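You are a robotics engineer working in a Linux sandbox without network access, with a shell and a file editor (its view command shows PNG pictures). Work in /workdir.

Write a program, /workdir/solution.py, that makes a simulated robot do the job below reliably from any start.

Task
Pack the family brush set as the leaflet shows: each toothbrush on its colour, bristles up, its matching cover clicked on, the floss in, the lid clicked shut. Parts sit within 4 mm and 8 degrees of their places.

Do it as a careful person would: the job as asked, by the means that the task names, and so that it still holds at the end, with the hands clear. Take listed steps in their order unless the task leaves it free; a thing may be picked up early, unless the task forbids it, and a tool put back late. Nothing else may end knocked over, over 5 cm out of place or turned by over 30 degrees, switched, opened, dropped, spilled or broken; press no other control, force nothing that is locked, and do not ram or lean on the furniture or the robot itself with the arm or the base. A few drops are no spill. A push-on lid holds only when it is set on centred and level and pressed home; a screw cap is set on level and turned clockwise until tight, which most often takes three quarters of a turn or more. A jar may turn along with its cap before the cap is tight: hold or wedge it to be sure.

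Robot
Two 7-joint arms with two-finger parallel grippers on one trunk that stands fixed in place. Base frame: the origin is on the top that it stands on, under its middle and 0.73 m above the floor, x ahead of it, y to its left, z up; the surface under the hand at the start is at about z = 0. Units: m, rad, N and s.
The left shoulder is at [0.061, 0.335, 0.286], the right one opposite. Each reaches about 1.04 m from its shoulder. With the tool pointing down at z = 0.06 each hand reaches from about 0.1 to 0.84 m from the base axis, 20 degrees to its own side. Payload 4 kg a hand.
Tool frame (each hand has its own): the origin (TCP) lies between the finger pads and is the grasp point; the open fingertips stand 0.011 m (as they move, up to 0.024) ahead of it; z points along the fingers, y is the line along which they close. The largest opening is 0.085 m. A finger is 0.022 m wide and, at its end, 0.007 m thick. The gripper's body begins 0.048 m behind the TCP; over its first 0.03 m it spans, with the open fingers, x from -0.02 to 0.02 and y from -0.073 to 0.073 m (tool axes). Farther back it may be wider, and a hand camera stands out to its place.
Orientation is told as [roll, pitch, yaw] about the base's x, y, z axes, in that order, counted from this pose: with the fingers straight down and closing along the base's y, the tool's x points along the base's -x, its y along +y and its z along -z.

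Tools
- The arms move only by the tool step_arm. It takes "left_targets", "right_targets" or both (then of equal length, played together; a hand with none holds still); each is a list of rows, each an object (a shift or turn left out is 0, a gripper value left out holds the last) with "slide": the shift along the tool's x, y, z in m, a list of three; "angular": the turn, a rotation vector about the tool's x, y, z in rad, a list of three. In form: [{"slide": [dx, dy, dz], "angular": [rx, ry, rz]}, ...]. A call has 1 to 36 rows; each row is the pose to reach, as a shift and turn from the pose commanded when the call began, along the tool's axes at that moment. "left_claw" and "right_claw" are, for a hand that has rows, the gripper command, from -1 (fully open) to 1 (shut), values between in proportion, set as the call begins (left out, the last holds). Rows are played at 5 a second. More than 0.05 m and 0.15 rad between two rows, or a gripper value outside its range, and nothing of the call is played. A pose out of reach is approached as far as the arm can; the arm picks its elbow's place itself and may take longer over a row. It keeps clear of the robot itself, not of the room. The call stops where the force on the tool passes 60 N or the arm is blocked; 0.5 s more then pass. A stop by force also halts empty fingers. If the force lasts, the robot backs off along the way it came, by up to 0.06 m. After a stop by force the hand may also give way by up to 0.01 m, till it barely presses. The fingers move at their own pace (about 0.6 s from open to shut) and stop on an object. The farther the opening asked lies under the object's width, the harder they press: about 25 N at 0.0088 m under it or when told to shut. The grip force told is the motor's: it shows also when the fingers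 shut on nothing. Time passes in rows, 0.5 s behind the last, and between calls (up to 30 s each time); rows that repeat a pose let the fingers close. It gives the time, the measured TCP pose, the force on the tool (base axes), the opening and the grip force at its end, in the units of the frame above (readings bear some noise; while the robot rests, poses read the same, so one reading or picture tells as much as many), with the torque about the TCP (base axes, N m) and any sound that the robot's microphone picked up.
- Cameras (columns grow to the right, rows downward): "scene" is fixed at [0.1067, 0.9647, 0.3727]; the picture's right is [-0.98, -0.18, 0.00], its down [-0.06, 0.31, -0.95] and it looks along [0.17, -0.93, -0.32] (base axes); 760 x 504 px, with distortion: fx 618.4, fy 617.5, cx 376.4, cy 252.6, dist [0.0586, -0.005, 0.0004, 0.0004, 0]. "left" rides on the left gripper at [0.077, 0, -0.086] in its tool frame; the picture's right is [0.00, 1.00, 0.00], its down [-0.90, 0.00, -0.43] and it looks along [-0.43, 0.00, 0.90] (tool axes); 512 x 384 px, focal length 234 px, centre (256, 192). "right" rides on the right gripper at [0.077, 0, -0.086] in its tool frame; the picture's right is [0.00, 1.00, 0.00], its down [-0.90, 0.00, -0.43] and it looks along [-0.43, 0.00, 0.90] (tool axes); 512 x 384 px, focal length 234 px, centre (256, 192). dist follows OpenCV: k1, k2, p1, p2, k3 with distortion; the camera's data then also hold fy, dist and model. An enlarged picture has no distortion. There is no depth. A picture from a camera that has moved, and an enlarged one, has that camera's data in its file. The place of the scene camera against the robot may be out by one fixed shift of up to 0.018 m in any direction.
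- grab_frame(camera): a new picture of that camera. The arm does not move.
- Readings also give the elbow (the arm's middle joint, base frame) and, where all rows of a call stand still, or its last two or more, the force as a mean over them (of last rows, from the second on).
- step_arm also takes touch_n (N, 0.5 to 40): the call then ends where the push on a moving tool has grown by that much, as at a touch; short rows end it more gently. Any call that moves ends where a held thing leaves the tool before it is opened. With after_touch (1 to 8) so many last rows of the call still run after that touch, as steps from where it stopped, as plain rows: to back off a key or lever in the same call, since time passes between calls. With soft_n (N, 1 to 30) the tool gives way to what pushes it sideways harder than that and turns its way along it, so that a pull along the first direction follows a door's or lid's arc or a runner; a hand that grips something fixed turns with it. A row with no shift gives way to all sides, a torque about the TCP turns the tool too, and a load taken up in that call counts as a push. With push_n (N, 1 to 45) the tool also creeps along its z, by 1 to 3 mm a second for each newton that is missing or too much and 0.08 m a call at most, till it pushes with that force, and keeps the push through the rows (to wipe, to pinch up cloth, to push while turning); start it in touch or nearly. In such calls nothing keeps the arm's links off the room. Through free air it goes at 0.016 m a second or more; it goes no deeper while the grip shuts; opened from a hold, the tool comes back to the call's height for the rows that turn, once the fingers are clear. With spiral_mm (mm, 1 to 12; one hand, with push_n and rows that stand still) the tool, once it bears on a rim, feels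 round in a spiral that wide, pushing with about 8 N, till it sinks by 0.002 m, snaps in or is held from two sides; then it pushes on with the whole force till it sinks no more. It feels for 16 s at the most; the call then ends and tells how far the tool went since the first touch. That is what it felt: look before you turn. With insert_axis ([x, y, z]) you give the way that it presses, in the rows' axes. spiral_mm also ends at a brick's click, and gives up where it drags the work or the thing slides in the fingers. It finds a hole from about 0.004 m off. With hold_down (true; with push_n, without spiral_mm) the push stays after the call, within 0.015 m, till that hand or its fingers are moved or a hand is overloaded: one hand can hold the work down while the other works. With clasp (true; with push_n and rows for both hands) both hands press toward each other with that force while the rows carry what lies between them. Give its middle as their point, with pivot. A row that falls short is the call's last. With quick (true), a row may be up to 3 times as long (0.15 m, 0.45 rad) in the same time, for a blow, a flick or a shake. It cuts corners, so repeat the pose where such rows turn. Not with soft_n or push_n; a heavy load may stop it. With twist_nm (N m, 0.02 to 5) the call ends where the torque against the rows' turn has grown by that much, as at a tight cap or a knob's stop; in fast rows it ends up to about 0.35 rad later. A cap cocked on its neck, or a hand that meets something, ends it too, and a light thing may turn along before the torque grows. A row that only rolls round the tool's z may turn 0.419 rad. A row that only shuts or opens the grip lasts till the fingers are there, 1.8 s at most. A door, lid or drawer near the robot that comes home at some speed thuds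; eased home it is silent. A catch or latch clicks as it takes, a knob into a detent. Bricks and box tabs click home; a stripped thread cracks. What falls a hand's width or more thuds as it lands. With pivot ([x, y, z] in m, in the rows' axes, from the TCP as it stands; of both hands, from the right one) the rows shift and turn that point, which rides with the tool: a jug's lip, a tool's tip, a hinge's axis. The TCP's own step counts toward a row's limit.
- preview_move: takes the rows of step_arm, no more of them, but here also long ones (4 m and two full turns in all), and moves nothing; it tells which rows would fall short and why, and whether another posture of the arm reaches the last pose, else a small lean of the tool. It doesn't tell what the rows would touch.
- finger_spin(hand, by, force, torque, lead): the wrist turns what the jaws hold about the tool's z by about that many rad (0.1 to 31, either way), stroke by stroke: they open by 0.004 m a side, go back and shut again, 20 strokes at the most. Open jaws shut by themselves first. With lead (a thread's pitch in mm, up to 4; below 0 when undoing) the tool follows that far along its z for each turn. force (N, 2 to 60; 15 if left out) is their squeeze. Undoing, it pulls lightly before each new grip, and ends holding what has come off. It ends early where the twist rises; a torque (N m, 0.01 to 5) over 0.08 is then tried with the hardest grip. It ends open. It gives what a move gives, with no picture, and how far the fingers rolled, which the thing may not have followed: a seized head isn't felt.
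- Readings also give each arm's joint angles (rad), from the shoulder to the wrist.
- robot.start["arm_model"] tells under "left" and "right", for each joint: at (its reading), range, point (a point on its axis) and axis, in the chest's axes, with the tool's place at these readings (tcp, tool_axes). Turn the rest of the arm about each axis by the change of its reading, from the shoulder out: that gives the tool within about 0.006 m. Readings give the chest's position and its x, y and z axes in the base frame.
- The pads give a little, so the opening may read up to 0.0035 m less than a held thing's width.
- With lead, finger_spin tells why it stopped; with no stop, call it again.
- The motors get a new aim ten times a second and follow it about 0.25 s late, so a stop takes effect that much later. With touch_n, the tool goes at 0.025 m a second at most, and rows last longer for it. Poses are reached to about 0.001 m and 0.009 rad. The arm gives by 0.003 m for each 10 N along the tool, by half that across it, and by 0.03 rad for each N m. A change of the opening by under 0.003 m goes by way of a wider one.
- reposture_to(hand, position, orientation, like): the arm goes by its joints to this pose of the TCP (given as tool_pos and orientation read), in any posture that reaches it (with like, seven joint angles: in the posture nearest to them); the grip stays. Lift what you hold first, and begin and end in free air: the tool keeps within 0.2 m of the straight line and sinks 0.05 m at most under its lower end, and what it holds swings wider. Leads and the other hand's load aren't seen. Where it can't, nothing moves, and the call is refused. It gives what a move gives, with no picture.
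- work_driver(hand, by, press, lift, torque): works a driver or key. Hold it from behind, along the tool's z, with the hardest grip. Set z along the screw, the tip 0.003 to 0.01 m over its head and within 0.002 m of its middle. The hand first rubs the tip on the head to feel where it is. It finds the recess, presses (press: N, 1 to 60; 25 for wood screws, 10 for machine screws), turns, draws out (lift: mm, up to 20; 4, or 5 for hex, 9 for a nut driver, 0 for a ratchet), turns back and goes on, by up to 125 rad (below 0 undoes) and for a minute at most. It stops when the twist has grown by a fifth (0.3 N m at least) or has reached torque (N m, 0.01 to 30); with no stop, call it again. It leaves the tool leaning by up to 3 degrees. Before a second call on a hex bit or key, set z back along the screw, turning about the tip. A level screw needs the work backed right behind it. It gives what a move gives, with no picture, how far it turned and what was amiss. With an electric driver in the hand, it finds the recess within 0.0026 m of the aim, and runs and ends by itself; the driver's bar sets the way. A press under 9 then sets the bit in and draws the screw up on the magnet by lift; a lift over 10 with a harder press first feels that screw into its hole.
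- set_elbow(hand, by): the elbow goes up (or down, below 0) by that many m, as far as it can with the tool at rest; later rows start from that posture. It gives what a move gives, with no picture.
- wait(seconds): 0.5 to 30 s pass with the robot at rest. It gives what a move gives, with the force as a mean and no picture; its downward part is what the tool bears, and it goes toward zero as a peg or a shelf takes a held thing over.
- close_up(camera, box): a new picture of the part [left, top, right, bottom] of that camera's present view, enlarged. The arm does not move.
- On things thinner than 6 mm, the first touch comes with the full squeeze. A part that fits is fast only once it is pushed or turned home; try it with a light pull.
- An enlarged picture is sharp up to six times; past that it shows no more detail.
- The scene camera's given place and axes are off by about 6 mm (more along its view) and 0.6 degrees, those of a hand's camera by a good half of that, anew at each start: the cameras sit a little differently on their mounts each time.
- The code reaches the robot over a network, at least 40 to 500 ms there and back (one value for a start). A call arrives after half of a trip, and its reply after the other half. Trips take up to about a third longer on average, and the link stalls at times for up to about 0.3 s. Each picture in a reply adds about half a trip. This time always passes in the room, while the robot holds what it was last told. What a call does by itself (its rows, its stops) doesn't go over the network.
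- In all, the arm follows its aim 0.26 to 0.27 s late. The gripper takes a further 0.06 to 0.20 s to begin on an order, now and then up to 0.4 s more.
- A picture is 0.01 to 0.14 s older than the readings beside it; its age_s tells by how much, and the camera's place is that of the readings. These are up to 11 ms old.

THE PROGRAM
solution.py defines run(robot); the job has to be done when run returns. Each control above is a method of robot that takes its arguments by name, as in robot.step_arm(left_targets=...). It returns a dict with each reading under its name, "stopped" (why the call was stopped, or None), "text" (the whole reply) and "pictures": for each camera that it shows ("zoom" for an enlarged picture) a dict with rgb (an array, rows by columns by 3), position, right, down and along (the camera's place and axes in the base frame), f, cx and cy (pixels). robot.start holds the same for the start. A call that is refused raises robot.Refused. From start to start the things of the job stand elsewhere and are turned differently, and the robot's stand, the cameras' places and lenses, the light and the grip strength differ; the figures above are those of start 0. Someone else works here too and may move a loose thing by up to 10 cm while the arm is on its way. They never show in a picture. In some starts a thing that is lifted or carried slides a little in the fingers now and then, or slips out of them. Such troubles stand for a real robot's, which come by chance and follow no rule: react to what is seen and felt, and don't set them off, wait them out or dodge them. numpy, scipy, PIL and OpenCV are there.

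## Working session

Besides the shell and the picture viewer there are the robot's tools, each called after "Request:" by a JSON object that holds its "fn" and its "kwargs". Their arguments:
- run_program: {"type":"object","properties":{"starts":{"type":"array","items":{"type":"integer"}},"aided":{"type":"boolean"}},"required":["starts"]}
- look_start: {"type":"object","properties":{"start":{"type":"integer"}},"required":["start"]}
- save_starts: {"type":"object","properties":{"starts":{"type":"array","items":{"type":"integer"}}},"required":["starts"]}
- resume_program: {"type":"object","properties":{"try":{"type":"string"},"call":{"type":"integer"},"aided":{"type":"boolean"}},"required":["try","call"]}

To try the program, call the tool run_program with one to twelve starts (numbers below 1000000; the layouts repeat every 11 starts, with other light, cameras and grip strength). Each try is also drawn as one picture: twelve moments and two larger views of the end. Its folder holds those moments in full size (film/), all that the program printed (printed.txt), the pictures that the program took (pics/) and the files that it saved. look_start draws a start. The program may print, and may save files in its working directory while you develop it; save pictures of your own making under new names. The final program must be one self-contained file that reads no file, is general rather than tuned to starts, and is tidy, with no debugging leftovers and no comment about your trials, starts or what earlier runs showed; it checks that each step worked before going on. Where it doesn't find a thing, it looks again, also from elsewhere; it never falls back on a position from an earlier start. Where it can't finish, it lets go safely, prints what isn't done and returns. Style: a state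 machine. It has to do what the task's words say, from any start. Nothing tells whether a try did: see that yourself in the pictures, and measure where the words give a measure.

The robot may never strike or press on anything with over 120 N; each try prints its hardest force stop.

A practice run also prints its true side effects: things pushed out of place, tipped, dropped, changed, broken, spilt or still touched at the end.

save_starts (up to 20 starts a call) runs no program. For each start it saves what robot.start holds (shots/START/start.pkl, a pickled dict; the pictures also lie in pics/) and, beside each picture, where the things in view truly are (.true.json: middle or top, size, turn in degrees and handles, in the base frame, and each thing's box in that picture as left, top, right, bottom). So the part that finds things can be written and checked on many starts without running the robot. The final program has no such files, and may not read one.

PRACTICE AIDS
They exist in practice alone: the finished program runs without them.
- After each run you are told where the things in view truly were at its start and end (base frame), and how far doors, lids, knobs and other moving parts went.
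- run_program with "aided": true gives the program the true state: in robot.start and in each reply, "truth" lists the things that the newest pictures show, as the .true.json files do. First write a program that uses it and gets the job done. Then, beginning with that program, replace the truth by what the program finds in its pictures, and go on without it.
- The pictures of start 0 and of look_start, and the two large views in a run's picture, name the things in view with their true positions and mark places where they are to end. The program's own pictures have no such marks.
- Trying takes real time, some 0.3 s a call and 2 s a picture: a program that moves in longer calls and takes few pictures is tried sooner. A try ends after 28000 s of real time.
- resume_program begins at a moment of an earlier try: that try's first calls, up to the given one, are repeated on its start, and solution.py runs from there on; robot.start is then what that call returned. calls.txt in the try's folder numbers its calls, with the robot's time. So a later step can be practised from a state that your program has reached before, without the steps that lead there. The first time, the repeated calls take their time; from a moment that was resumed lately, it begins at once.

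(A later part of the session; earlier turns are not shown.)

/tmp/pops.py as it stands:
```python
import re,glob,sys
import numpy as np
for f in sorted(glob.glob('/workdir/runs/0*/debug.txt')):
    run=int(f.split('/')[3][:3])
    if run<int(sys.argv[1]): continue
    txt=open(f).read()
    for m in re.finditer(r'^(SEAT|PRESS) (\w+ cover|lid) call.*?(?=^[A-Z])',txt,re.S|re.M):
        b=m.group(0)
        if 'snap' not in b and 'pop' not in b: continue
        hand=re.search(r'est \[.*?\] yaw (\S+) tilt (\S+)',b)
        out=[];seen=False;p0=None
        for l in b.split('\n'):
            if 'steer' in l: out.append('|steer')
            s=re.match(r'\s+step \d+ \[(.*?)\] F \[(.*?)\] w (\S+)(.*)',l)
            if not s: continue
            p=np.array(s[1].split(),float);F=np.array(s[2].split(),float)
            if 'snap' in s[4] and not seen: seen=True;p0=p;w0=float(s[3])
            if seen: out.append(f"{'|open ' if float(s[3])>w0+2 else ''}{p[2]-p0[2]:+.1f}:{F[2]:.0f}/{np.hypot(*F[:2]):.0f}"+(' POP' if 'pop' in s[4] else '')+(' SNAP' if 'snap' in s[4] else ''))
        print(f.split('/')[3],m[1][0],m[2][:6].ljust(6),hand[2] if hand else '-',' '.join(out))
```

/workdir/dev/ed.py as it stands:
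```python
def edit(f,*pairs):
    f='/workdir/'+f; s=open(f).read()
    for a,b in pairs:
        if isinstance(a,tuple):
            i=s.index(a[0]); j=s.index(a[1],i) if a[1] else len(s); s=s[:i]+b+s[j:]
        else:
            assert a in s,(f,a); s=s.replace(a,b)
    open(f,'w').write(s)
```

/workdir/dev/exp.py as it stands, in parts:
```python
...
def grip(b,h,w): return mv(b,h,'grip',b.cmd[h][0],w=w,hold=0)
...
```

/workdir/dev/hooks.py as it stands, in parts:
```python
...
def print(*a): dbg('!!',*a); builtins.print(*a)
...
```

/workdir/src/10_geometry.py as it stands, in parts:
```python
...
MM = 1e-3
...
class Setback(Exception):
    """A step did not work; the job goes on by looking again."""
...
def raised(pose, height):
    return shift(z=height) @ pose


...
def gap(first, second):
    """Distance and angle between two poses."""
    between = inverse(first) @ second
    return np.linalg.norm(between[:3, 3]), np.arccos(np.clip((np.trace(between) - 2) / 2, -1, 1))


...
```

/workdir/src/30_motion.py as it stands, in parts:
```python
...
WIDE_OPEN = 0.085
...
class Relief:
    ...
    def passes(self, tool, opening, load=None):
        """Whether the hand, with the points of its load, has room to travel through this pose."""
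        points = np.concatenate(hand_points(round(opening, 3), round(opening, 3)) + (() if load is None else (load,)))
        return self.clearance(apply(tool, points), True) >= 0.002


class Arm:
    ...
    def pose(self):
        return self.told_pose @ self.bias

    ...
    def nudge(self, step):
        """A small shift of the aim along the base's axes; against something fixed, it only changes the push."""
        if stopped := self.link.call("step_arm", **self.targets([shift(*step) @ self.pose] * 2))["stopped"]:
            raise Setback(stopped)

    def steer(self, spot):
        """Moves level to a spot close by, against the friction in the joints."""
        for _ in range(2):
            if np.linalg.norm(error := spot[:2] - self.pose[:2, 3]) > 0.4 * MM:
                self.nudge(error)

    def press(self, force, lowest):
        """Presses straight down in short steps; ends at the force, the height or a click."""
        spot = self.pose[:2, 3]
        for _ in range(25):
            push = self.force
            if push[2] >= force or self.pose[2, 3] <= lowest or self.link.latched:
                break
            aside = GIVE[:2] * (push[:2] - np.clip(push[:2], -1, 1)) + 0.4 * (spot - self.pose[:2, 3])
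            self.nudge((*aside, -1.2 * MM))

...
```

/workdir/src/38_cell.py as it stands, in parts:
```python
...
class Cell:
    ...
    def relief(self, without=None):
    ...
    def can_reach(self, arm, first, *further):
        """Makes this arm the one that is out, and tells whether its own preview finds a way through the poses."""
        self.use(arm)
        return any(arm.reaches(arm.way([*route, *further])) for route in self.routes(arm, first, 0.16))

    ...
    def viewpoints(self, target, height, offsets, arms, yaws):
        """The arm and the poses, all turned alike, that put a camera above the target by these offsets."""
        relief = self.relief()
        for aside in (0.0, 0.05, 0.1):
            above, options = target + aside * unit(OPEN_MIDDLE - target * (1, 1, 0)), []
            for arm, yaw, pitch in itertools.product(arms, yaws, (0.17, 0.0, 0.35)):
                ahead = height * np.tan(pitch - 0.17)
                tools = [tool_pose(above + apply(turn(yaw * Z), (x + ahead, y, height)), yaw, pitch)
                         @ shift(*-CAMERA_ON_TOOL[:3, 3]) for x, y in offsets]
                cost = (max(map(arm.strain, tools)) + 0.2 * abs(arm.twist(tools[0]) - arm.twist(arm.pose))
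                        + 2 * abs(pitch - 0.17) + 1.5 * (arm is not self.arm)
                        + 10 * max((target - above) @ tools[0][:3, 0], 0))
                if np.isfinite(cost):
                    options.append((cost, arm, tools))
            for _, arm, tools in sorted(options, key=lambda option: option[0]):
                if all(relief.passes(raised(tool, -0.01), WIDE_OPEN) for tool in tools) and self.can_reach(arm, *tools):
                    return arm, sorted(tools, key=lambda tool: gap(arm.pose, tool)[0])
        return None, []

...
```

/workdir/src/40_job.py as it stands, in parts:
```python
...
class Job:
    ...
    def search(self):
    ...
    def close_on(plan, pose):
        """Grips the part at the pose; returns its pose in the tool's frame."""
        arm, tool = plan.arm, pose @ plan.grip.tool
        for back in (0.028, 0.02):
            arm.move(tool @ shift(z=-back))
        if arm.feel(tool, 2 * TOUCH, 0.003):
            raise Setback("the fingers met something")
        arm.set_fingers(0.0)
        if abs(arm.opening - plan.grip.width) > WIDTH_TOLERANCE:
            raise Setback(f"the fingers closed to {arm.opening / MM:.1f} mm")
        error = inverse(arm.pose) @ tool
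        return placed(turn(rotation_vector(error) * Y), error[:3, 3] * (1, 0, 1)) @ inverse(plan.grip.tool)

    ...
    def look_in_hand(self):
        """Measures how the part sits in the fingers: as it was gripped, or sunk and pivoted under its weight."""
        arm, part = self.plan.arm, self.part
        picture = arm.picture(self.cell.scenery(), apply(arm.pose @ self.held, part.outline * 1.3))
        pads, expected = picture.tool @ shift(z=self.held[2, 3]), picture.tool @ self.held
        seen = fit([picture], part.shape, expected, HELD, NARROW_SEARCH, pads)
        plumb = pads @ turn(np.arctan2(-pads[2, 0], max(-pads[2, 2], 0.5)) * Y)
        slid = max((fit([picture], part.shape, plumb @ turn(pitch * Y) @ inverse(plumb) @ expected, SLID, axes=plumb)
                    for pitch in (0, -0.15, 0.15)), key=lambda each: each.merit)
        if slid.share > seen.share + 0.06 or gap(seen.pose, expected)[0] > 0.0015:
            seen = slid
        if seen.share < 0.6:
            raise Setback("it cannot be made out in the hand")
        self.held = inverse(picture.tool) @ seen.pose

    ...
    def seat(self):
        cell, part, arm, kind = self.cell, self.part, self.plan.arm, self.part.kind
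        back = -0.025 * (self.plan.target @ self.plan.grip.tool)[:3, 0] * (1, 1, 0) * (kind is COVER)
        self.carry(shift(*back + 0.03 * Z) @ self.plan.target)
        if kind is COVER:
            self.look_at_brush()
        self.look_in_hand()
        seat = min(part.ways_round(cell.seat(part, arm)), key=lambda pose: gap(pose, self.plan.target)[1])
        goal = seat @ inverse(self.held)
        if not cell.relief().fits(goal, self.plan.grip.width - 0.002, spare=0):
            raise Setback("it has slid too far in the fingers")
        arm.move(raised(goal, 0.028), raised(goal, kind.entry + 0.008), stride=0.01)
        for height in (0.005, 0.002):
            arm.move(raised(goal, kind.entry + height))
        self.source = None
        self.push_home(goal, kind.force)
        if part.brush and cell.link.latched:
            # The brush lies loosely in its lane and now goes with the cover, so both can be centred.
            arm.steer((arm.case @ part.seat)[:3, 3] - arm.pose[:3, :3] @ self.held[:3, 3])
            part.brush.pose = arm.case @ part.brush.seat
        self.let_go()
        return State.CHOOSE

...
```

```bash
cd /workdir && python3 /tmp/pops.py 32 | cut -c1-170; grep -n "heard" runs/032_*/debug.txt; grep -h "in hand" -B2 runs/032_*/debug.txt | grep -A2 "SEAT.*cover" | grep "in hand" | cut -c1-230
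```

```text
032_start0 S orange 0.1 +0.0:9/1 SNAP +0.3:1/1 |steer +0.2:1/1 |open +0.3:0/1
032_start0 S green  0.3 +0.0:8/1 SNAP +0.5:1/0 |steer +0.6:0/1 +0.3:0/1 |open +0.2:-1/1
032_start0 S pink c 0.4 +0.0:9/1 SNAP +0.3:1/1 |steer |open +0.2:-0/1
032_start0 S blue c 0.2 +0.0:9/0 SNAP +0.2:5/2 +0.3:1/0 |steer +0.3:0/1 +0.1:-0/1 |open +0.1:0/0
032_start0 S lid    0.1 +0.0:13/4 SNAP +0.1:-3/1 |open +0.1:0/0
032_start1 S orange 0.2 +0.0:8/1 SNAP +0.1:3/1 +1.1:1/1 |steer +2.0:0/1 |open +1.9:-0/0
032_start1 S green  0.1 +0.0:10/1 SNAP +0.2:3/1 +0.2:2/1 +0.1:1/1 |steer +1.1:0/1 +0.8:0/1 |open +0.8:-1/1
032_start1 S pink c 0.3 +0.0:10/0 SNAP +0.0:3/1 +0.0:1/0 |steer +0.1:-0/1 +0.3:3/0 |open -0.8:-1/1
032_start1 S blue c 0.3 +0.0:9/1 SNAP +0.1:4/2 +0.2:1/0 |steer +0.2:3/1 +0.2:3/1 |open -0.9:-0/0
032_start1 S lid    0.4 +0.0:16/3 SNAP +0.2:4/2 +0.2:2/1 +0.1:-1/1 |open +0.5:-0/0
032_start2 S orange 0.3 +0.0:11/1 SNAP +0.2:2/1 +0.2:0/1 |steer +0.2:0/0 +0.7:0/1 |open -0.5:-0/1
032_start2 S green  0.1 +0.0:10/1 SNAP -0.2:4/1 +0.1:1/1 |steer +0.0:-0/1 +0.0:0/0 |open -0.1:-0/1
032_start2 S pink c 0.5 +0.0:8/1 SNAP +0.2:3/1 +1.1:-0/1 |steer +0.9:-0/1 +0.9:1/0 |open +0.8:1/1
032_start2 S blue c 0.3 +0.0:10/2 SNAP +0.2:3/1 +0.4:1/1 |steer +0.6:0/1 +0.6:0/0 |open +0.5:0/0
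032_start2 S lid    0.3 +0.0:13/0 SNAP +0.1:3/2 +0.1:-4/1 |open +0.2:-0/1
032_start3 S orange 0.1 +0.0:10/1 SNAP +0.2:2/0 +0.2:-0/1 |steer +0.2:0/0 |open +0.1:0/1
032_start3 S green  0.2 +0.0:9/0 SNAP +0.1:4/1 +0.3:2/0 +0.4:1/0 |steer |open +0.3:0/0
032_start3 S pink c 0.3 +0.0:11/1 SNAP +0.1:2/1 +0.3:1/0 |steer +0.3:0/0 +0.5:-0/1 |open +0.4:0/1
032_start3 S blue c 0.1 +0.0:10/4 SNAP +0.3:6/5 +0.6:3/2 +0.8:1/1 |steer +0.8:-0/1
032_start3 S lid    2.3 +0.0:11/2 SNAP +0.3:-3/0 |open +1.2:-1/1
032_start4 S orange 0.0 +0.0:10/1 SNAP -0.1:4/1 +1.3:-1/0 |steer +1.1:-1/0 |open +1.1:1/1
032_start4 S green  0.4 +0.0:9/3 SNAP +0.6:0/1 |steer +0.8:2/1 +0.3:2/1 |open +0.2:-0/1
032_start4 S pink c 0.1 +0.0:11/2 SNAP +0.2:2/1 +0.4:1/0 |steer +0.4:2/1 |open +0.4:1/1
032_start4 S blue c 0.2 +0.0:9/1 SNAP +0.4:1/0 |steer +0.4:3/1 +0.4:2/2 |open +0.2:0/0
032_start4 S lid    0.1 +0.0:17/2 SNAP +0.0:0/1 |open +0.0:1/0
032_start5 S orange 0.2 +0.0:9/1 SNAP +0.2:3/1 +0.2:-0/0 |steer |open +0.1:1/1
032_start5 S green  0.2 +0.0:12/1 SNAP +0.2:1/1 |steer +0.1:0/1 +0.2:0/1 POP |open +0.1:1/0 SNAP
032_start5 S pink c 0.3 +0.0:10/0 SNAP +0.2:2/1 +0.3:1/0 |steer +0.1:1/1 +0.1:1/1 |open +0.0:0/1
032_start5 S blue c 0.1 +0.0:10/1 SNAP +0.4:0/1 |steer +0.3:2/2 +0.3:2/2 |open -0.6:0/1
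032_start5 S lid    0.3 +0.0:17/1 SNAP +0.1:4/3 +0.0:-1/4 |open -1.0:0/1
032_start6 S orange 0.3 +0.0:10/1 SNAP +0.2:4/0 +0.3:-0/1 |steer +0.5:-0/1 +0.3:-0/0 |open +0.2:-0/1
032_start6 S green  0.2 +0.0:10/1 SNAP +0.3:4/1 +0.6:0/1 |steer +0.6:0/1 +0.7:3/1 |open +0.2:-0/1
032_start6 S pink c 0.1 +0.0:9/1 SNAP +0.1:5/1 +0.1:0/1 |steer |open +0.1:0/2
032_start6 S blue c 0.5 +0.0:10/1 SNAP +0.2:3/0 +0.2:4/0 +1.5:0/0 |steer +1.5:0/0 POP +1.6:0/1 |open +1.5:0/1
032_start6 P blue c - +0.0:10/0 SNAP +0.3:4/1 +0.5:2/2 +0.6:1/1
032_start6 S lid    0.2 +0.0:17/2 SNAP +0.1:0/2 |open -0.4:0/1
032_start7 S orange 0.4 +0.0:9/1 SNAP +0.1:1/1 |steer +0.2:0/1 +0.0:1/0 |open +0.0:-0/0
032_start7 S green  0.1 +0.0:11/0 SNAP +0.3:0/1 |steer |open +0.2:1/1
032_start7 S pink c 0.1 +0.0:8/0 SNAP +0.4:2/1 +0.4:1/0 |steer +0.8:2/1 +0.9:0/0 |open +0.7:-1/0
032_start7 S blue c 0.3 +0.0:11/2 SNAP +0.5:1/3 |steer +0.7:1/1 |open +0.6:0/1
032_start7 S lid    0.7 +0.0:17/1 SNAP +0.2:-2/0 |open +1.2:-0/1
   in hand: chosen [ 0.1  0.1 -0.1] rot [0. 0. 0.] ['0.86', '0.86', '0.87', '0.87'] slid [ 0.1  0.1 -0.1] rot [-1.2  0.   0. ] pic 78 est [272.5  94.8  58.1] yaw 89.9 tilt 0.1 TRUE [273.  94.  59.] yaw 90.0 tilt 0
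   in hand: chosen [-0.1 -0.2 -0.1] rot [-0. -0.  0.] ['1.00', '0.99', '1.00', '0.99'] slid [-0.  -0.1 -0.3] rot [ 0.7 -0.   0. ] pic 84 est [251.9  93.3  56. ] yaw 90.0 tilt 0.3 TRUE [253.  92.  57.] yaw 90.0 tilt 0
   in hand: chosen [ 0.  -0.3  0.1] rot [0. 0. 0.] ['0.97', '1.00', '0.97', '1.00'] slid [ 0.  -0.3  0.1] rot [1.2 0.  0. ] pic 90 est [330.5  93.4  58.1] yaw 89.7 tilt 0.4 TRUE [331.  93.  59.] yaw 90.0 tilt 1
   in hand: chosen [ 0.   0.1 -0.1] rot [-0. -0.  0.] ['1.00', '1.00', '0.99', '1.00'] slid [-0.   0.6 -0.6] rot [-1.1 -0.   0. ] pic 104 est [313.9  92.4  57.1] yaw 90.1 tilt 0.2 TRUE [314.  92.  58.] yaw 90.0 tilt 0
   in hand: chosen [-0.1  0.2 -0.1] rot [ 0. -0. -0.] ['0.93', '0.93', '0.92', '0.94'] slid [-0.1  0.1 -0.2] rot [ 1.8 -0.  -0.1] pic 69 est [275.8  88.   57.8] yaw 89.9 tilt 0.2 TRUE [275.  89.  58.] yaw -90.0 tilt 1
   in hand: chosen [-0.  -0.1 -0.1] rot [-0. -0. -0.] ['0.97', '0.97', '0.99', '0.98'] slid [-0.  -0.5 -0.8] rot [-1.2 -0.  -0. ] pic 75 est [303.   91.7  56.3] yaw 89.9 tilt 0.1 TRUE [303.  92.  57.] yaw -90.0 tilt 0
   in hand: chosen [0.  0.3 0.2] rot [-0. -0.  0.] ['1.00', '1.00', '1.00', '1.00'] slid [0.  0.2 0.4] rot [-0.9 -0.   0. ] pic 85 est [281.1  92.   56.6] yaw 90.6 tilt 0.3 TRUE [281.  92.  58.] yaw 91.0 tilt 0
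   in hand: chosen [ 0.   0.2 -0. ] rot [-0. -0.  0.] ['1.00', '1.00', '1.00', '1.00'] slid [-0.   1.  -1.2] rot [-0.9 -0.   0. ] pic 91 est [315.3  93.6  57.4] yaw 90.3 tilt 0.2 TRUE [315.  94.  58.] yaw 90.0 tilt 0
   in hand: chosen [-0.  -0.3  0. ] rot [-0. -0. -0.] ['1.00', '1.00', '1.00', '1.00'] slid [ 0.  -0.7 -0.5] rot [ 0.3 -0.  -0. ] pic 100 est [365.2  93.7  57. ] yaw 89.9 tilt 0.3 TRUE [365.  93.  58.] yaw 90.0 tilt 0
   in hand: chosen [-0.  -0.1 -0.1] rot [-0. -0.  0.] ['1.00', '1.00', '1.00', '1.00'] slid [-0.1  0.3 -0.7] rot [-0.6 -0.   0. ] pic 70 est [ 222.1 -107.1   55.4] yaw 90.3 tilt 0.3 TRUE [ 223. -108.   56.] yaw 90.0 tilt 0
   in hand: chosen [ 0.1 -0.3 -0.2] rot [-0. -0.  0.] ['0.99', '1.00', '1.00', '0.99'] slid [ 0.1  0.1 -0.7] rot [-0.6 -0.   0. ] pic 96 est [ 253.5 -107.5   56.6] yaw 89.8 tilt 0.2 TRUE [ 253. -107.   57.] yaw -90.0 tilt 0
   in hand: chosen [-0.   0.1 -0.1] rot [-0. -0.  0.] ['1.00', '1.00', '1.00', '1.00'] slid [-0.   0.6 -0.7] rot [-0.6 -0.   0. ] pic 105 est [ 253.3 -106.7   57.7] yaw 90.4 tilt 0.1 TRUE [ 254. -107.   58.] yaw 90.0 tilt 0
   in hand: chosen [ 0.1 -0.8 -0.4] rot [-0. -0.  0.] ['1.00', '1.00', '1.00', '1.00'] slid [ 0.1 -0.4 -1. ] rot [-0.3  0.   0. ] pic 111 est [ 281.8 -105.1   56.5] yaw 90.2 tilt 0.5 TRUE [ 281. -105.   57.] yaw -90.0 tilt 0
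   in hand: chosen [ 0.1  0.  -0.1] rot [ 0. -0.  0.] ['1.00', '1.00', '1.00', '1.00'] slid [ 0.1  0.5 -0.7] rot [-0.3 -0.   0. ] pic 121 est [ 311.9 -107.1   56.8] yaw 89.6 tilt 0.3 TRUE [ 311. -107.   57.] yaw 90.0 tilt 0
   in hand: chosen [-0.1  0.  -0. ] rot [-0. -0.  0.] ['1.00', '1.00', '1.00', '1.00'] slid [-0.1  0.4 -0.6] rot [-1. -0.  0.] pic 74 est [ 219.7 -109.4   56.3] yaw 89.6 tilt 0.1 TRUE [ 221. -109.   56.] yaw 90.0 tilt 0
   in hand: chosen [-0.1  0.1 -0. ] rot [-0. -0.  0.] ['0.87', '0.80', '0.82', '0.89'] slid [-0.1  0.5 -0.5] rot [-2.9 -0.   0. ] pic 88 est [ 252.9 -108.5   56.5] yaw 89.7 tilt 0.2 TRUE [ 254. -108.   57.] yaw -90.0 tilt 0
   in hand: chosen [-0.1  0.3  0.1] rot [-0. -0.  0.] ['1.00', '1.00', '1.00', '1.00'] slid [-0.1  0.3  0.1] rot [-0.6 -0.   0. ] pic 94 est [ 281.1 -107.9   56.6] yaw 90.0 tilt 0.3 TRUE [ 282. -107.   57.] yaw 90.0 tilt 0
   in hand: chosen [-0.1 -1.4 -0.5] rot [ 0. -0.  0.] ['1.00', '1.00', '1.00', '1.00'] slid [-0.1 -0.4 -2.7] rot [ 0.9 -0.   0. ] pic 104 est [ 312.3 -107.7   55.7] yaw 89.8 tilt 0.1 TRUE [ 312. -107.   54.] yaw -90.0 tilt 1
   in hand: chosen [ 0.1  0.1 -0.1] rot [-0.   0.1 -0. ] ['1.00', '0.99', '0.99', '0.99'] slid [ 0.1  0.1 -0.2] rot [-0.   0.2 -0. ] pic 112 est [337.2 -31.2  56.1] yaw 90.0 tilt 0.2 TRUE [338. -31.  56.] yaw -90.0 tilt 0
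   in hand: chosen [ 0.  -0.1 -0. ] rot [0. 0. 0.] ['0.96', '0.96', '0.96', '0.96'] slid [ 0.  -0.2 -0.2] rot [0.7 0.  0. ] pic 70 est [272.3  -8.1  56. ] yaw 89.3 tilt 0.0 TRUE [272.  -8.  57.] yaw 90.0 tilt 0
   in hand: chosen [ 0.  -0.1  0. ] rot [0.  0.  0.1] ['1.00', '1.00', '1.00', '1.00'] slid [ 0.  -0.1  0.1] rot [2.3 0.  0.1] pic 76 est [301.6  -8.7  56.2] yaw 89.5 tilt 0.4 TRUE [301.  -9.  57.] yaw 89.0 tilt 3
   in hand: chosen [ 0.  -0.2 -0.1] rot [-0.  -0.   0.1] ['1.00', '1.00', '1.00', '1.00'] slid [-0.   0.2 -0.6] rot [-0.8 -0.   0.1] pic 82 est [283.1  -8.5  57.6] yaw 90.2 tilt 0.1 TRUE [283.  -8.  58.] yaw 91.0 tilt 0
   in hand: chosen [0.  0.4 0.1] rot [-0. -0.  0.] ['1.00', '1.00', '1.00', '1.00'] slid [-0.   0.5 -0.1] rot [-0.5 -0.   0. ] pic 97 est [310.9  -7.6  57.6] yaw 89.8 tilt 0.2 TRUE [311.  -7.  58.] yaw -90.0 tilt 1
   in hand: chosen [-0.1  0.4  0.1] rot [-0. -0.  0.] ['0.95', '0.95', '0.96', '0.96'] slid [-0.   0.9 -0.7] rot [ 0.7 -0.   0.1] pic 78 est [221.6 -10.5  57.7] yaw 90.4 tilt 0.2 TRUE [221. -11.  57.] yaw 91.0 tilt 0
   in hand: chosen [-0.1 -1.2 -0.5] rot [ 0. -0.  0.] ['1.00', '1.00', '1.00', '1.00'] slid [-0.1 -0.4 -2.1] rot [ 0.2 -0.   0. ] pic 84 est [254.   -6.6  57.2] yaw 89.7 tilt 0.2 TRUE [253.  -7.  56.] yaw -90.0 tilt 1
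   in hand: chosen [0.  0.2 0. ] rot [-0. -0.  0.] ['1.00', '1.00', '1.00', '1.00'] slid [ 0.   0.4 -0.1] rot [-1. -0.  0.] pic 97 est [282.8  -8.2  57.8] yaw 89.6 tilt 0.3 TRUE [283.  -8.  58.] yaw 90.0 tilt 0
   in hand: chosen [-0.   0.2  0.1] rot [-0. -0.  0.] ['1.00', '1.00', '1.00', '1.00'] slid [-0.   0.3 -0.1] rot [-0.7 -0.   0. ] pic 103 est [312.2 -10.8  58.2] yaw 89.4 tilt 0.1 TRUE [312. -11.  59.] yaw 89.0 tilt 0
   in hand: chosen [-0.   0.3 -0. ] rot [ 0. -0.  0.] ['1.00', '1.00', '1.00', '1.00'] slid [ 0.   0.8 -0.7] rot [-0.1 -0.   0. ] pic 70 est [ 221.5 -107.7   57.8] yaw 89.9 tilt 0.3 TRUE [ 222. -107.   57.] yaw -90.0 tilt 0
   in hand: chosen [0.  0.4 0.1] rot [-0.  0. -0.] ['0.85', '0.79', '0.83', '0.87'] slid [0.  0.4 0.2] rot [-4.4 -0.   0. ] pic 76 est [ 250.9 -108.7   57. ] yaw 89.8 tilt 0.2 TRUE [ 252. -108.   58.] yaw -90.0 tilt 2
   in hand: chosen [ 0.   0.1 -0. ] rot [-0. -0.  0.] ['1.00', '1.00', '1.00', '1.00'] slid [ 0.   0.3 -0.3] rot [-0.6 -0.   0. ] pic 82 est [ 282.8 -109.4   56.6] yaw 89.9 tilt 0.1 TRUE [ 283. -109.   57.] yaw -90.0 tilt 0
   in hand: chosen [-0.1 -0.5 -0.4] rot [ 0.  0. -0.] ['0.96', '0.96', '0.96', '0.96'] slid [ 0.   0.8 -2.3] rot [-0.6 -0.   0. ] pic 92 est [ 313.2 -110.    57.9] yaw 90.1 tilt 0.5 TRUE [ 313. -109.   57.] yaw -90.0 tilt 1
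   in hand: chosen [ 0.  -0.6 -0.3] rot [ 0.  0. -0.] ['1.00', '1.00', '1.00', '1.00'] slid [ 0.1  0.3 -1.8] rot [-0.4  0.  -0. ] pic 74 est [170.9  42.4  55.7] yaw 89.1 tilt 0.4 TRUE [171.  42.  56.] yaw -91.0 tilt 1
   in hand: chosen [ 0.1 -0.1 -0.1] rot [-0.  0. -0.] ['1.00', '1.00', '1.00', '1.00'] slid [ 0.1  0.2 -0.6] rot [-0.5  0.  -0. ] pic 84 est [252.7  42.9  56.6] yaw -90.3 tilt 0.1 TRUE [253.  43.  58.] yaw 90.0 tilt 0
   in hand: chosen [-0.1 -0.2  0.1] rot [ 0.  -0.   0.1] ['1.00', '1.00', '1.00', '1.00'] slid [-0.1 -0.1  0.2] rot [0.6 0.  0.1] pic 90 est [282.3  41.5  56.7] yaw 90.0 tilt 0.1 TRUE [283.  41.  58.] yaw 90.0 tilt 1
   in hand: chosen [0.  0.4 0.1] rot [-0. -0.  0.] ['1.00', '1.00', '1.00', '1.00'] slid [ 0.   0.7 -0.4] rot [-0.4 -0.   0. ] pic 100 est [260.3  41.6  56.6] yaw 89.5 tilt 0.3 TRUE [262.  41.  58.] yaw 89.0 tilt 0
```

```bash
cd /workdir && for s in 1 2 4 7; do echo == $s; grep -B9 -A12 "slid too far" runs/032_start$s/debug.txt | cut -c1-230; done; grep -B6 -A3 "no free way" runs/032_start7/debug.txt | cut -c1-230
```

```text
== 1
   plan right cost 0.0 grip [ 0.   0.  25.1] z [0.0, 0.0, -1.0] x [-0.0, -1.0, 0.0] w 36 open 52 SEAT (2 calls)
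PICK blue cover call 497 t 612
   pick blue cover pics [89] [ 0.1  1.2 -0. ] rot [0.  0.  0.1] share 1.00/111 TRUE [420.  84.  17.] yaw 29.0 tilt 0 bias [-0.4 -0.1  0.6]
      step feel [420.3  83.4  42.2]
      step 503 [421.4  82.8  40.2] F [ 0.4 -0.3  0.5] w 52.1  
      step 504 [421.3  82.8  40.5] F [ 0.  -0.7 -0.9] w 36.0  
SEAT blue cover call 505 t 624
   look_at_brush blue brush pics [90] [-0.1  0.2  0. ] rot [-0.  0.  0.] share 0.93/161 
   in hand: chosen [ 0.   0.2 -0. ] rot [-0. -0.  0.] ['1.00', '1.00', '1.00', '1.00'] slid [-0.   1.  -1.2] rot [-0.9 -0.   0. ] pic 91 est [315.3  93.6  57.4] yaw 90.3 tilt 0.2 TRUE [315.  94.  58.] yaw 90.0 tilt 0
!! Could not put it in its place and press it home (blue cover): it has slid too far in the fingers
RECOVER blue cover call 509 t 626
SET_ASIDE blue cover call 509 t 626
      step feel [420.   84.1  41.8]
      step 512 [420.1  83.7  40.9] F [ 0.3 -1.   0.1] w 36.0  
      step 513 [419.8  84.5  41.6] F [ 0.2 -0.6  0.4] w 40.4  
VERIFY blue cover call 514 t 636
   verify blue brush pics [92, 93, 94] seat[ 0.8 -0.6 -0.2] rot [0.  0.  0.2] share 0.87/466 TRUE [338. 170.  26.] yaw -90.0 tilt 0
SEARCH blue cover call 524 t 642
   examine blue cover pics [95, 96, 97] [419.5  85.   15.8] yaw 29.0 tilt 0.0 share 0.88/347 TRUE [419.  85.  17.] yaw 29.0 tilt 0
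   plan right cost 0.0 grip [ 0.   0.  25.1] z [0.0, 0.0, -1.0] x [-0.0, 1.0, 0.0] w 36 open 52 SEAT (2 calls)
PICK blue cover call 536 t 649
   pick blue cover pics [98] [-0.  -0.3 -0. ] rot [-0. -0.  0.] share 1.00/111 TRUE [419.  85.  17.] yaw 29.0 tilt 0 bias [-0.3  0.2  0.4]
== 2
   plan right cost 0.0 grip [ 0.   0.  25.1] z [0.0, 0.0, -1.0] x [-0.0, -1.0, 0.0] w 36 open 52 SEAT (2 calls)
PICK green cover call 493 t 596
   pick green cover pics [94] [ 0.1 -0.2 -0. ] rot [0. 0. 0.] share 1.00/112 TRUE [410.  10.  17.] yaw -180.0 tilt 0 bias [-0.1 -0.1  0.5]
      step feel [410.6   9.7  42. ]
      step 500 [410.9  10.2  40.2] F [-0.8 -1.2 -0.7] w 51.6  
      step 501 [410.9  10.6  40.3] F [-0.3  0.2  0.4] w 36.1  
SEAT green cover call 502 t 615
   look_at_brush green brush pics [95] [-0.4 -0.1  0. ] rot [-0.  0.  0.] share 0.85/160 
   in hand: chosen [ 0.1 -0.3 -0.2] rot [-0. -0.  0.] ['0.99', '1.00', '1.00', '0.99'] slid [ 0.1  0.1 -0.7] rot [-0.6 -0.   0. ] pic 96 est [ 253.5 -107.5   56.6] yaw 89.8 tilt 0.2 TRUE [ 253. -107.   57.] yaw -90.0 tilt 0
!! Could not put it in its place and press it home (green cover): it has slid too far in the fingers
RECOVER green cover call 506 t 619
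SET_ASIDE green cover call 506 t 619
      step feel [411.1   9.9  42.1]
      step 509 [411.5   9.9  42.4] F [ 0.4 -0.7 -0.2] w 36.1  
      step 510 [411.2   9.8  42.3] F [-0.1 -0.2  0.1] w 40.3  
VERIFY green cover call 511 t 629
   verify green brush pics [97, 98, 99] seat[ 0.1  0.6 -0.9] rot [0.  0.  0.2] share 0.87/448 TRUE [278. -30.  26.] yaw -90.0 tilt 0
SEARCH green cover call 522 t 637
   examine green cover pics [100, 101, 102] [411.8   8.3  16.4] yaw 179.2 tilt 0.0 share 0.96/344 TRUE [411.   8.  17.] yaw 179.0 tilt 0
   plan left cost 0.3 grip [ 0.   0.  25.1] z [0.0, 0.0, -1.0] x [-0.0, -1.0, 0.0] w 36 open 52 SEAT (4 calls)
PICK green cover call 536 t 653
   pick green cover pics [103] [ 1.2 -0.6 -0. ] rot [0. 0. 0.] share 1.00/112 TRUE [411.   8.  17.] yaw 179.0 tilt 0 bias [ 0.2 -0.8  0.2]
== 4
   verify covered blue brush pics [98, 99, 100] seat[-0.7 -0.5 -0.3] rot [-0.  -0.  -0.3] share 0.97/462 TRUE [339.  69.  26.] yaw -90.0 tilt 0
   plan left cost 0.6 grip [ 0.  0. 19.] z [0.0, 0.0, -1.0] x [-0.0, -1.0, 0.0] w 48 open 64 SEAT (4 calls)
PICK floss call 529 t 569
   pick floss pics [101] [-2.4 -0.6 -0. ] rot [-0.  -0.  -0.8] share 0.96/195 TRUE [411. 322.  19.] yaw -21.0 tilt 0 bias [ 0.6  0.2 -0. ]
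      step feel [410.  321.4  37.8]
      step 537 [410.3 321.3  36.9] F [-0.3 -0.1  0.7] w 64.3  
      step 538 [410.4 321.4  37.1] F [-0.5 -0.3 -0.2] w 47.8  
SEAT floss call 539 t 584
   in hand: chosen [-0.2  0.1  0. ] rot [-0. -0. -0.] ['0.90', '0.90', '0.91', '0.88'] slid [-0.2  0.2 -0. ] rot [-0.4 -0.  -0. ] pic 102 est [213.2  68.6  51.8] yaw -89.9 tilt 0.2 TRUE [214.  69.  52.] yaw -90.0 tilt 0
!! Could not put it in its place and press it home (floss): it has slid too far in the fingers
RECOVER floss call 542 t 588
SET_ASIDE floss call 542 t 588
      step feel [408.8 321.4  38.2]
      step 545 [408.4 320.1  38.2] F [ 0.1 -0.4  0.2] w 47.8  
      step 546 [408.4 320.2  38.3] F [-0.1  0.5  0.4] w 51.8  
VERIFY floss call 547 t 598
SEARCH floss call 558 t 605
   examine floss pics [106, 107, 108] [407.6 320.1  18.9] yaw -21.9 tilt 0.0 share 0.91/626 TRUE [409. 321.  19.] yaw -22.0 tilt 0
   plan left cost 0.6 grip [ 0.   0.  21.5] z [0.0, 0.0, -1.0] x [-0.0, 1.0, 0.0] w 48 open 64 SEAT (2 calls)
PICK floss call 570 t 612
   pick floss pics [109] [0.4 0.2 0. ] rot [-0.  -0.   0.1] share 0.77/196 TRUE [409. 321.  19.] yaw -22.0 tilt 0 bias [-1.2 -0.  -0.2]
      step feel [408.5 321.2  40.2]
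== 7
   verify covered blue brush pics [101, 102, 103] seat[-0.5  0.2 -0.4] rot [0. 0. 0.] share 0.98/468 TRUE [288. 119.  26.] yaw -90.0 tilt 0
   plan right cost 0.9 grip [ 3.5  0.  22.7] z [-0.15, 0.0, -0.99] x [-0.99, 0.0, 0.15] w 28 open 44 SEAT (4 calls)
PICK floss call 643 t 720
   pick floss pics [104] [-0.2  1.3  0. ] rot [ 0.  -0.  -0.1] share 0.87/200 TRUE [382. 339.  19.] yaw -115.0 tilt 0 bias [-1.   0.6  0.3]
      step feel [380.5 336.3  41.4]
      step 649 [380.4 337.1  40.7] F [-0.1  0.1 -0.1] w 43.9  
      step 650 [380.2 337.2  40.5] F [ 0.8 -0.7  0.2] w 27.9  
SEAT floss call 651 t 735
   in hand: chosen [ 0.1 -0.1  0.1] rot [-0.  -0.1 -0.1] ['0.87', '0.88', '0.87', '0.87'] slid [ 0.1 -0.1  0.1] rot [ 0.  -0.4 -0.1] pic 105 est [162.8 120.7  52.6] yaw -90.3 tilt 0.2 TRUE [163. 121.  53.] yaw -91.0 tilt 0
!! Could not put it in its place and press it home (floss): it has slid too far in the fingers
RECOVER floss call 654 t 739
SET_ASIDE floss call 654 t 739
      step feel [380.7 335.8  41.6]
      step 657 [381.1 335.8  41.6] F [ 0.2  0.2 -1.1] w 27.9  
      step 658 [381.2 335.9  42.1] F [-0.4 -0.2  0. ] w 32.0  
VERIFY floss call 659 t 749
SEARCH floss call 669 t 755
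   examine floss pics [109, 110, 111] [382.3 337.6  18.8] yaw -115.0 tilt 0.0 share 0.94/626 TRUE [382. 338.  19.] yaw -115.0 tilt 0
   plan left cost 1.9 grip [-0.   3.1 22.9] z [0.0, -0.15, -0.99] x [-0.0, 0.99, -0.15] w 48 open 64 SEAT (4 calls)
PICK floss call 683 t 772
   pick floss pics [112] [ 0.2 -1.5 -0. ] rot [ 0.  -0.  -0.1] share 0.96/190 TRUE [382. 338.  19.] yaw -115.0 tilt 0 bias [-1.3  0.4  0. ]
      step feel [384.9 336.6  41.5]
      preview 136 ['right_targets'] (row 14: the arm would meet the other arm; short by 0.01 m and 0.0 rad; no clear posture reaches the last pose from here
      preview 137 ['right_targets'] (row 18: the arm would meet the other arm; short by 0.009 m and 0.0 rad; no clear posture reaches the last pose from her
      preview 138 ['right_targets'] (row 14: the arm would meet the other arm; short by 0.008 m and 0.0 rad; no clear posture reaches the last pose from her
      preview 139 ['right_targets'] (row 18: the arm would meet the other arm; short by 0.006 m and 0.0 rad; no clear posture reaches the last pose from her
      preview 140 ['right_targets'] (row 15: the arm would meet the other arm; short by 0.012 m and 0.0 rad; no clear posture reaches the last pose from her
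      preview 141 ['right_targets'] (row 19: the arm would meet the other arm; short by 0.009 m and 0.0 rad; no clear posture reaches the last pose from her
!! Could not find a part and measure how it lies (green brush): the right arm has no free way
RECOVER green brush call 141 t 152
      step 142 [255.6 224.3 160.6] F [-0.8  0.5  0.7] w 85.0  
SEARCH green brush call 142 t 157
```

```bash
cd /workdir && cat > /tmp/st.py <<'EOF'
import re,glob,sys,numpy as np
E=[];P=[]
for f in sorted(glob.glob('/workdir/runs/03[2-9]*/debug.txt')):
    L=open(f).read().split('\n')
    for i,l in enumerate(L):
        v=lambda s:np.array(re.search(r'\[(.*?)\]',s)[1].split(),float)
        if 'step steer' in l: E.append((v(L[i-1])-v(l))[:2])
        if 'step feel' in l and L[i-1].startswith('   pick') and 'step' in L[i+2]: P.append(v(L[i+2])-v(l))
np.set_printoptions(precision=1,suppress=True,linewidth=200)
E=np.array(E);print(E.T); print(np.sort(np.linalg.norm(E,axis=1)))
P=np.array(P);print(len(P),P.mean(0),P.std(0));print(np.sort(P[:,2]))
EOF
python3 /tmp/st.py; sed -n '/SEAT blue cover/,/PICK floss/p' runs/032_start3/debug.txt | cut -c1-200 | head -70; grep -B22 "no free way" runs/032_start7/debug.txt | head -14 | cut -c1-200
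```

```text
[[-0.6 -0.5 -0.3  0.3  0.6  0.  -1.2  0.1 -0.6  0.1 -1.2 -0.7  0.5  0.2 -0.2  0.8 -0.7 -1.1 -0.5 -1.1 -0.3  0.1 -1.4  0.2 -1.4 -1.4  0.2  1.  -1.2 -0.2  0.7 -0.7]
 [ 1.2 -0.1  0.2 -0.4 -0.8 -1.1 -1.2  1.4  0.2  2.3 -1.1 -1.3 -1.1 -0.3  1.3 -2.  -0.8 -2.1 -0.2 -0.7  0.1  0.8 -0.7 -0.8  0.7  1.  -0.1  1.5 -1.2  0.2 -0.4 -2.8]]
[0.2 0.3 0.3 0.4 0.4 0.5 0.5 0.5 0.6 0.8 0.8 0.8 1.  1.1 1.1 1.2 1.3 1.3 1.3 1.4 1.5 1.6 1.6 1.6 1.7 1.7 1.7 1.8 2.2 2.3 2.4 2.9]
104 [-0.1  0.1  0. ] [0.6 0.6 0.7]
[-1.9 -1.7 -1.7 -1.4 -1.  -0.9 -0.9 -0.8 -0.8 -0.8 -0.7 -0.7 -0.7 -0.6 -0.6 -0.6 -0.5 -0.5 -0.5 -0.4 -0.4 -0.3 -0.3 -0.3 -0.3 -0.3 -0.3 -0.3 -0.3 -0.3 -0.2 -0.2 -0.2 -0.2 -0.2 -0.2 -0.2 -0.2 -0.2
 -0.1 -0.1 -0.1 -0.1 -0.1 -0.1 -0.1 -0.1 -0.1  0.   0.   0.   0.   0.   0.   0.1  0.1  0.1  0.1  0.1  0.1  0.1  0.1  0.1  0.2  0.2  0.2  0.2  0.2  0.2  0.2  0.2  0.3  0.3  0.3  0.3  0.4  0.4  0.4
  0.4  0.4  0.4  0.5  0.5  0.5  0.5  0.5  0.5  0.6  0.6  0.7  0.8  0.8  0.9  0.9  0.9  0.9  1.1  1.1  1.2  1.2  1.2  1.3  1.8  1.9]
SEAT blue cover call 561 t 639
   look_at_brush blue brush pics [103] [ 0.1 -0.2  0. ] rot [-0.  0.  0.] share 0.91/151 
   in hand: chosen [-0.1 -1.4 -0.5] rot [ 0. -0.  0.] ['1.00', '1.00', '1.00', '1.00'] slid [-0.1 -0.4 -2.7] rot [ 0.9 -0.   0. ] pic 104 est [ 312.3 -107.7   55.7] yaw 89.8 tilt 0.1 TRUE [ 312. -107.
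      step feel [ 335.4 -106.9   54.7]
      step 569 [ 335.5 -107.2   57.5] F [0.2 0.2 1.4] w 36.0 stopped in row 9 (left hand):  
      step 570 [ 335.3 -106.7   57.2] F [ 0.6 -1.3  1.5] w 36.0  
      step 571 [ 335.3 -106.7   57. ] F [0.8 0.6 4.9] w 36.0  
      step 572 [ 335.5 -106.9   56.9] F [-0.5  0.6  6.4] w 36.0  
      step 573 [ 335.5 -107.3   56.9] F [-0.3  0.5  8.2] w 36.0  
      step 574 [ 334.6 -110.9   58.1] F [-0.6 -3.6 10.3] w 0.0  snap
      step 575 [ 334.9 -110.4   58.4] F [-1.4 -4.3  5.6] w 0.0  
      step 576 [ 334.8 -109.3   58.7] F [-1.  -2.1  3.1] w 0.0  
      step 577 [ 335.3 -108.8   58.9] F [-0.8 -0.4  0.6] w 0.0  
      step steer [ 334.5 -106.8   54.2]
      step 578 [ 334.8 -106.6   58.9] F [ 0.1  0.7 -0.4] w 0.0 stopped in row 2 (left hand):  
!! Could not put it in its place and press it home (blue cover): stopped in row 2 (left hand): the held thing left the tool; the commanded pose is now the measured one
RECOVER blue cover call 578 t 658
      step 579 [ 334.8 -106.8   59.1] F [ 0.2 -0.4  1.4] w 3.7  
VERIFY blue cover call 580 t 661
   verify covered blue brush pics [105, 106, 107] seat[ 4.7 -1.2 -0.1] rot [-0.  -0.   0.1] share 0.96/636 TRUE [339. -25.  26.] yaw -90.0 tilt 0
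SEARCH covered blue brush call 590 t 666
   examine covered blue brush pics [108, 109, 110] seat[ 4.8 -1.2  0.1] rot [-0.   0.   0.1] share 0.95/420 TRUE [339. -25.  26.] yaw -90.0 tilt 0
   plan left cost 0.9 grip [ 5.  0. 20.] z [0.0, 0.0, -1.0] x [-1.0, 0.0, 0.0] w 12 open 22 SEAT (2 calls)
PICK covered blue brush call 602 t 672
   pick covered blue brush pics [111] [ 0.2  0.  -0. ] rot [-0.  -0.  -0.1] share 0.98/153 TRUE [339. -25.  26.] yaw -90.0 tilt 0 bias [ 0.1  1.  -0.2]
      step feel [339.1 -20.8  46. ]
      step 608 [338.  -21.4  45.9] F [-0.1  0.2 -0.1] w 22.3  
      step 609 [338.  -21.4  46. ] F [ 0.6  0.4 -0.1] w 12.0  
SEAT covered blue brush call 610 t 686
   in hand: chosen [ 0.1  0.1 -0.1] rot [-0.   0.1 -0. ] ['1.00', '0.99', '0.99', '0.99'] slid [ 0.1  0.1 -0.2] rot [-0.   0.2 -0. ] pic 112 est [337.2 -31.2  56.1] yaw 90.0 tilt 0.2 TRUE [338. -31.  
      step feel [338.  -26.5  46.7]
      step 617 [338.5 -26.   46.4] F [-0.5  0.4 -0.1] w 12.0  
      step 618 [338.6 -26.2  45.9] F [ 0.  -0.5  0.8] w 12.0  
      step 619 [338.6 -26.2  45.9] F [-1.4  0.9  3.7] w 12.0  
      step 620 [338.6 -26.3  45.9] F [-1.  -0.6  5.9] w 12.0  
      step 621 [338.7 -26.4  45.8] F [-0.9  1.  10.4] w 12.0  
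      step 622 [338.2 -25.4  46.1] F [ 1.  -0.8  0.5] w 12.0  
      step 623 [338.2 -25.3  46. ] F [-1.2  0.4  1.3] w 16.1  
VERIFY covered blue brush call 624 t 701
   verify covered blue brush pics [113, 114, 115] seat[ 1. -0.  0.] rot [-0.   0.   0.1] share 0.94/435 TRUE [338. -29.  26.] yaw -90.0 tilt 0
   plan right cost 0.6 grip [ 0.   0.  23.8] z [0.0, 0.0, -1.0] x [-1.0, 0.0, 0.0] w 28 open 44 SEAT (4 calls)
PICK floss call 638 t 714
      preview 120 ['right_targets'] (row 8: the arm would meet the other arm; short by 0.014 m and 0.0 rad; no clear posture reaches the last pose from here
      preview 121 ['right_targets'] (row 12: the arm would meet the other arm; short by 0.015 m and 0.0 rad; no clear posture reaches the last pose from her
      preview 122 ['right_targets'] (row 8: the arm would meet the other arm; short by 0.01 m and 0.0 rad; no clear posture reaches the last pose from here;
      preview 123 ['right_targets'] (row 12: the arm would meet the other arm; short by 0.01 m and 0.0 rad; no clear posture reaches the last pose from here
      preview 124 ['right_targets'] (row 9: the arm would meet the other arm; short by 0.016 m and 0.0 rad; no clear posture reaches the last pose from here
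      preview 125 ['right_targets'] (row 13: the arm would meet the other arm; short by 0.014 m and 0.0 rad; no clear posture reaches the last pose from her
      preview 126 ['right_targets'] (row 10: the arm would meet the other arm; short by 0.011 m and 0.0 rad; no clear posture reaches the last pose from her
      preview 127 ['right_targets'] (row 14: the arm would meet the other arm; short by 0.011 m and 0.0 rad; no clear posture reaches the last pose from her
      preview 128 ['right_targets'] (row 10: the arm would meet the other arm; short by 0.008 m and 0.0 rad; no clear posture reaches the last pose from her
      preview 129 ['right_targets'] (row 14: the arm would meet the other arm; short by 0.008 m and 0.0 rad; no clear posture reaches the last pose from her
      preview 130 ['right_targets'] (row 12: the arm would meet the other arm; short by 0.011 m and 0.0 rad; no clear posture reaches the last pose from her
      preview 131 ['right_targets'] (row 16: the arm would meet the other arm; short by 0.011 m and 0.0 rad; no clear posture reaches the last pose from her
      preview 132 ['right_targets'] (row 12: the arm would meet the other arm; short by 0.009 m and 0.0 rad; no clear posture reaches the last pose from her
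      preview 133 ['right_targets'] (row 16: the arm would meet the other arm; short by 0.009 m and 0.0 rad; no clear posture reaches the last pose from her
```

```bash
cd /workdir && cat > /tmp/e.py <<'EOF'
from ed import edit
edit('src/30_motion.py',
 (('    def steer(self, spot):','    def press(self, force'),'''    def steer(self, spot, tolerance):
        """Homes in on a spot close by, against the friction in the joints."""
        for _ in range(2):
            if np.linalg.norm(error := spot - self.pose[:3, 3]) > tolerance:
                self.nudge(error)

'''))
edit('src/38_cell.py',
 ('''                if all(relief.passes(raised(tool, -0.01), WIDE_OPEN) for tool in tools) and self.can_reach(arm, *tools):
                    return arm, sorted(tools, key=lambda tool: gap(arm.pose, tool)[0])
''','''                tools.sort(key=lambda tool: gap(arm.pose, tool)[0])
                if all(relief.passes(raised(tool, -0.01), WIDE_OPEN) for tool in tools) and self.can_reach(arm, *tools):
                    return arm, tools
'''))
edit('src/40_job.py',
 ('''            raise Setback("the fingers met something")
''','''            raise Setback("the fingers met something")
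        arm.steer(tool[:3, 3], 1.2 * MM)
'''),
 ('gap(seen.pose, expected)[0] > 0.0015:\n            seen = slid','gap(seen.pose, expected)[0] > MM:\n            seen = slid'),
 ('self.plan.grip.width - 0.002, spare=0)','self.plan.grip.width - 0.002, spare=-MM)'),
 ('''            arm.steer((arm.case @ part.seat)[:3, 3] - arm.pose[:3, :3] @ self.held[:3, 3])
''','''            error = (arm.case @ part.seat - arm.pose @ self.held)[:3, 3]
            arm.steer(arm.pose[:3, 3] + error * (1, 1, 0), 1.8 * MM)
'''))
EOF
./py /tmp/e.py; ./build; sed -n '/    def seat(self):/,/    def push_home/p' src/40_job.py
```

```text
    def seat(self):
        cell, part, arm, kind = self.cell, self.part, self.plan.arm, self.part.kind
        back = -0.025 * (self.plan.target @ self.plan.grip.tool)[:3, 0] * (1, 1, 0) * (kind is COVER)
        self.carry(shift(*back + 0.03 * Z) @ self.plan.target)
        if kind is COVER:
            self.look_at_brush()
        self.look_in_hand()
        seat = min(part.ways_round(cell.seat(part, arm)), key=lambda pose: gap(pose, self.plan.target)[1])
        goal = seat @ inverse(self.held)
        if not cell.relief().fits(goal, self.plan.grip.width - 0.002, spare=-MM):
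            raise Setback("it has slid too far in the fingers")
        arm.move(raised(goal, 0.028), raised(goal, kind.entry + 0.008), stride=0.01)
        for height in (0.005, 0.002):
            arm.move(raised(goal, kind.entry + height))
        self.source = None
        self.push_home(goal, kind.force)
        if part.brush and cell.link.latched:
            # The brush lies loosely in its lane and now goes with the cover, so both can be centred.
            error = (arm.case @ part.seat - arm.pose @ self.held)[:3, 3]
            arm.steer(arm.pose[:3, 3] + error * (1, 1, 0), 1.8 * MM)
            part.brush.pose = arm.case @ part.brush.seat
        self.let_go()
        return State.CHOOSE

    def push_home(self, tool, force):
```

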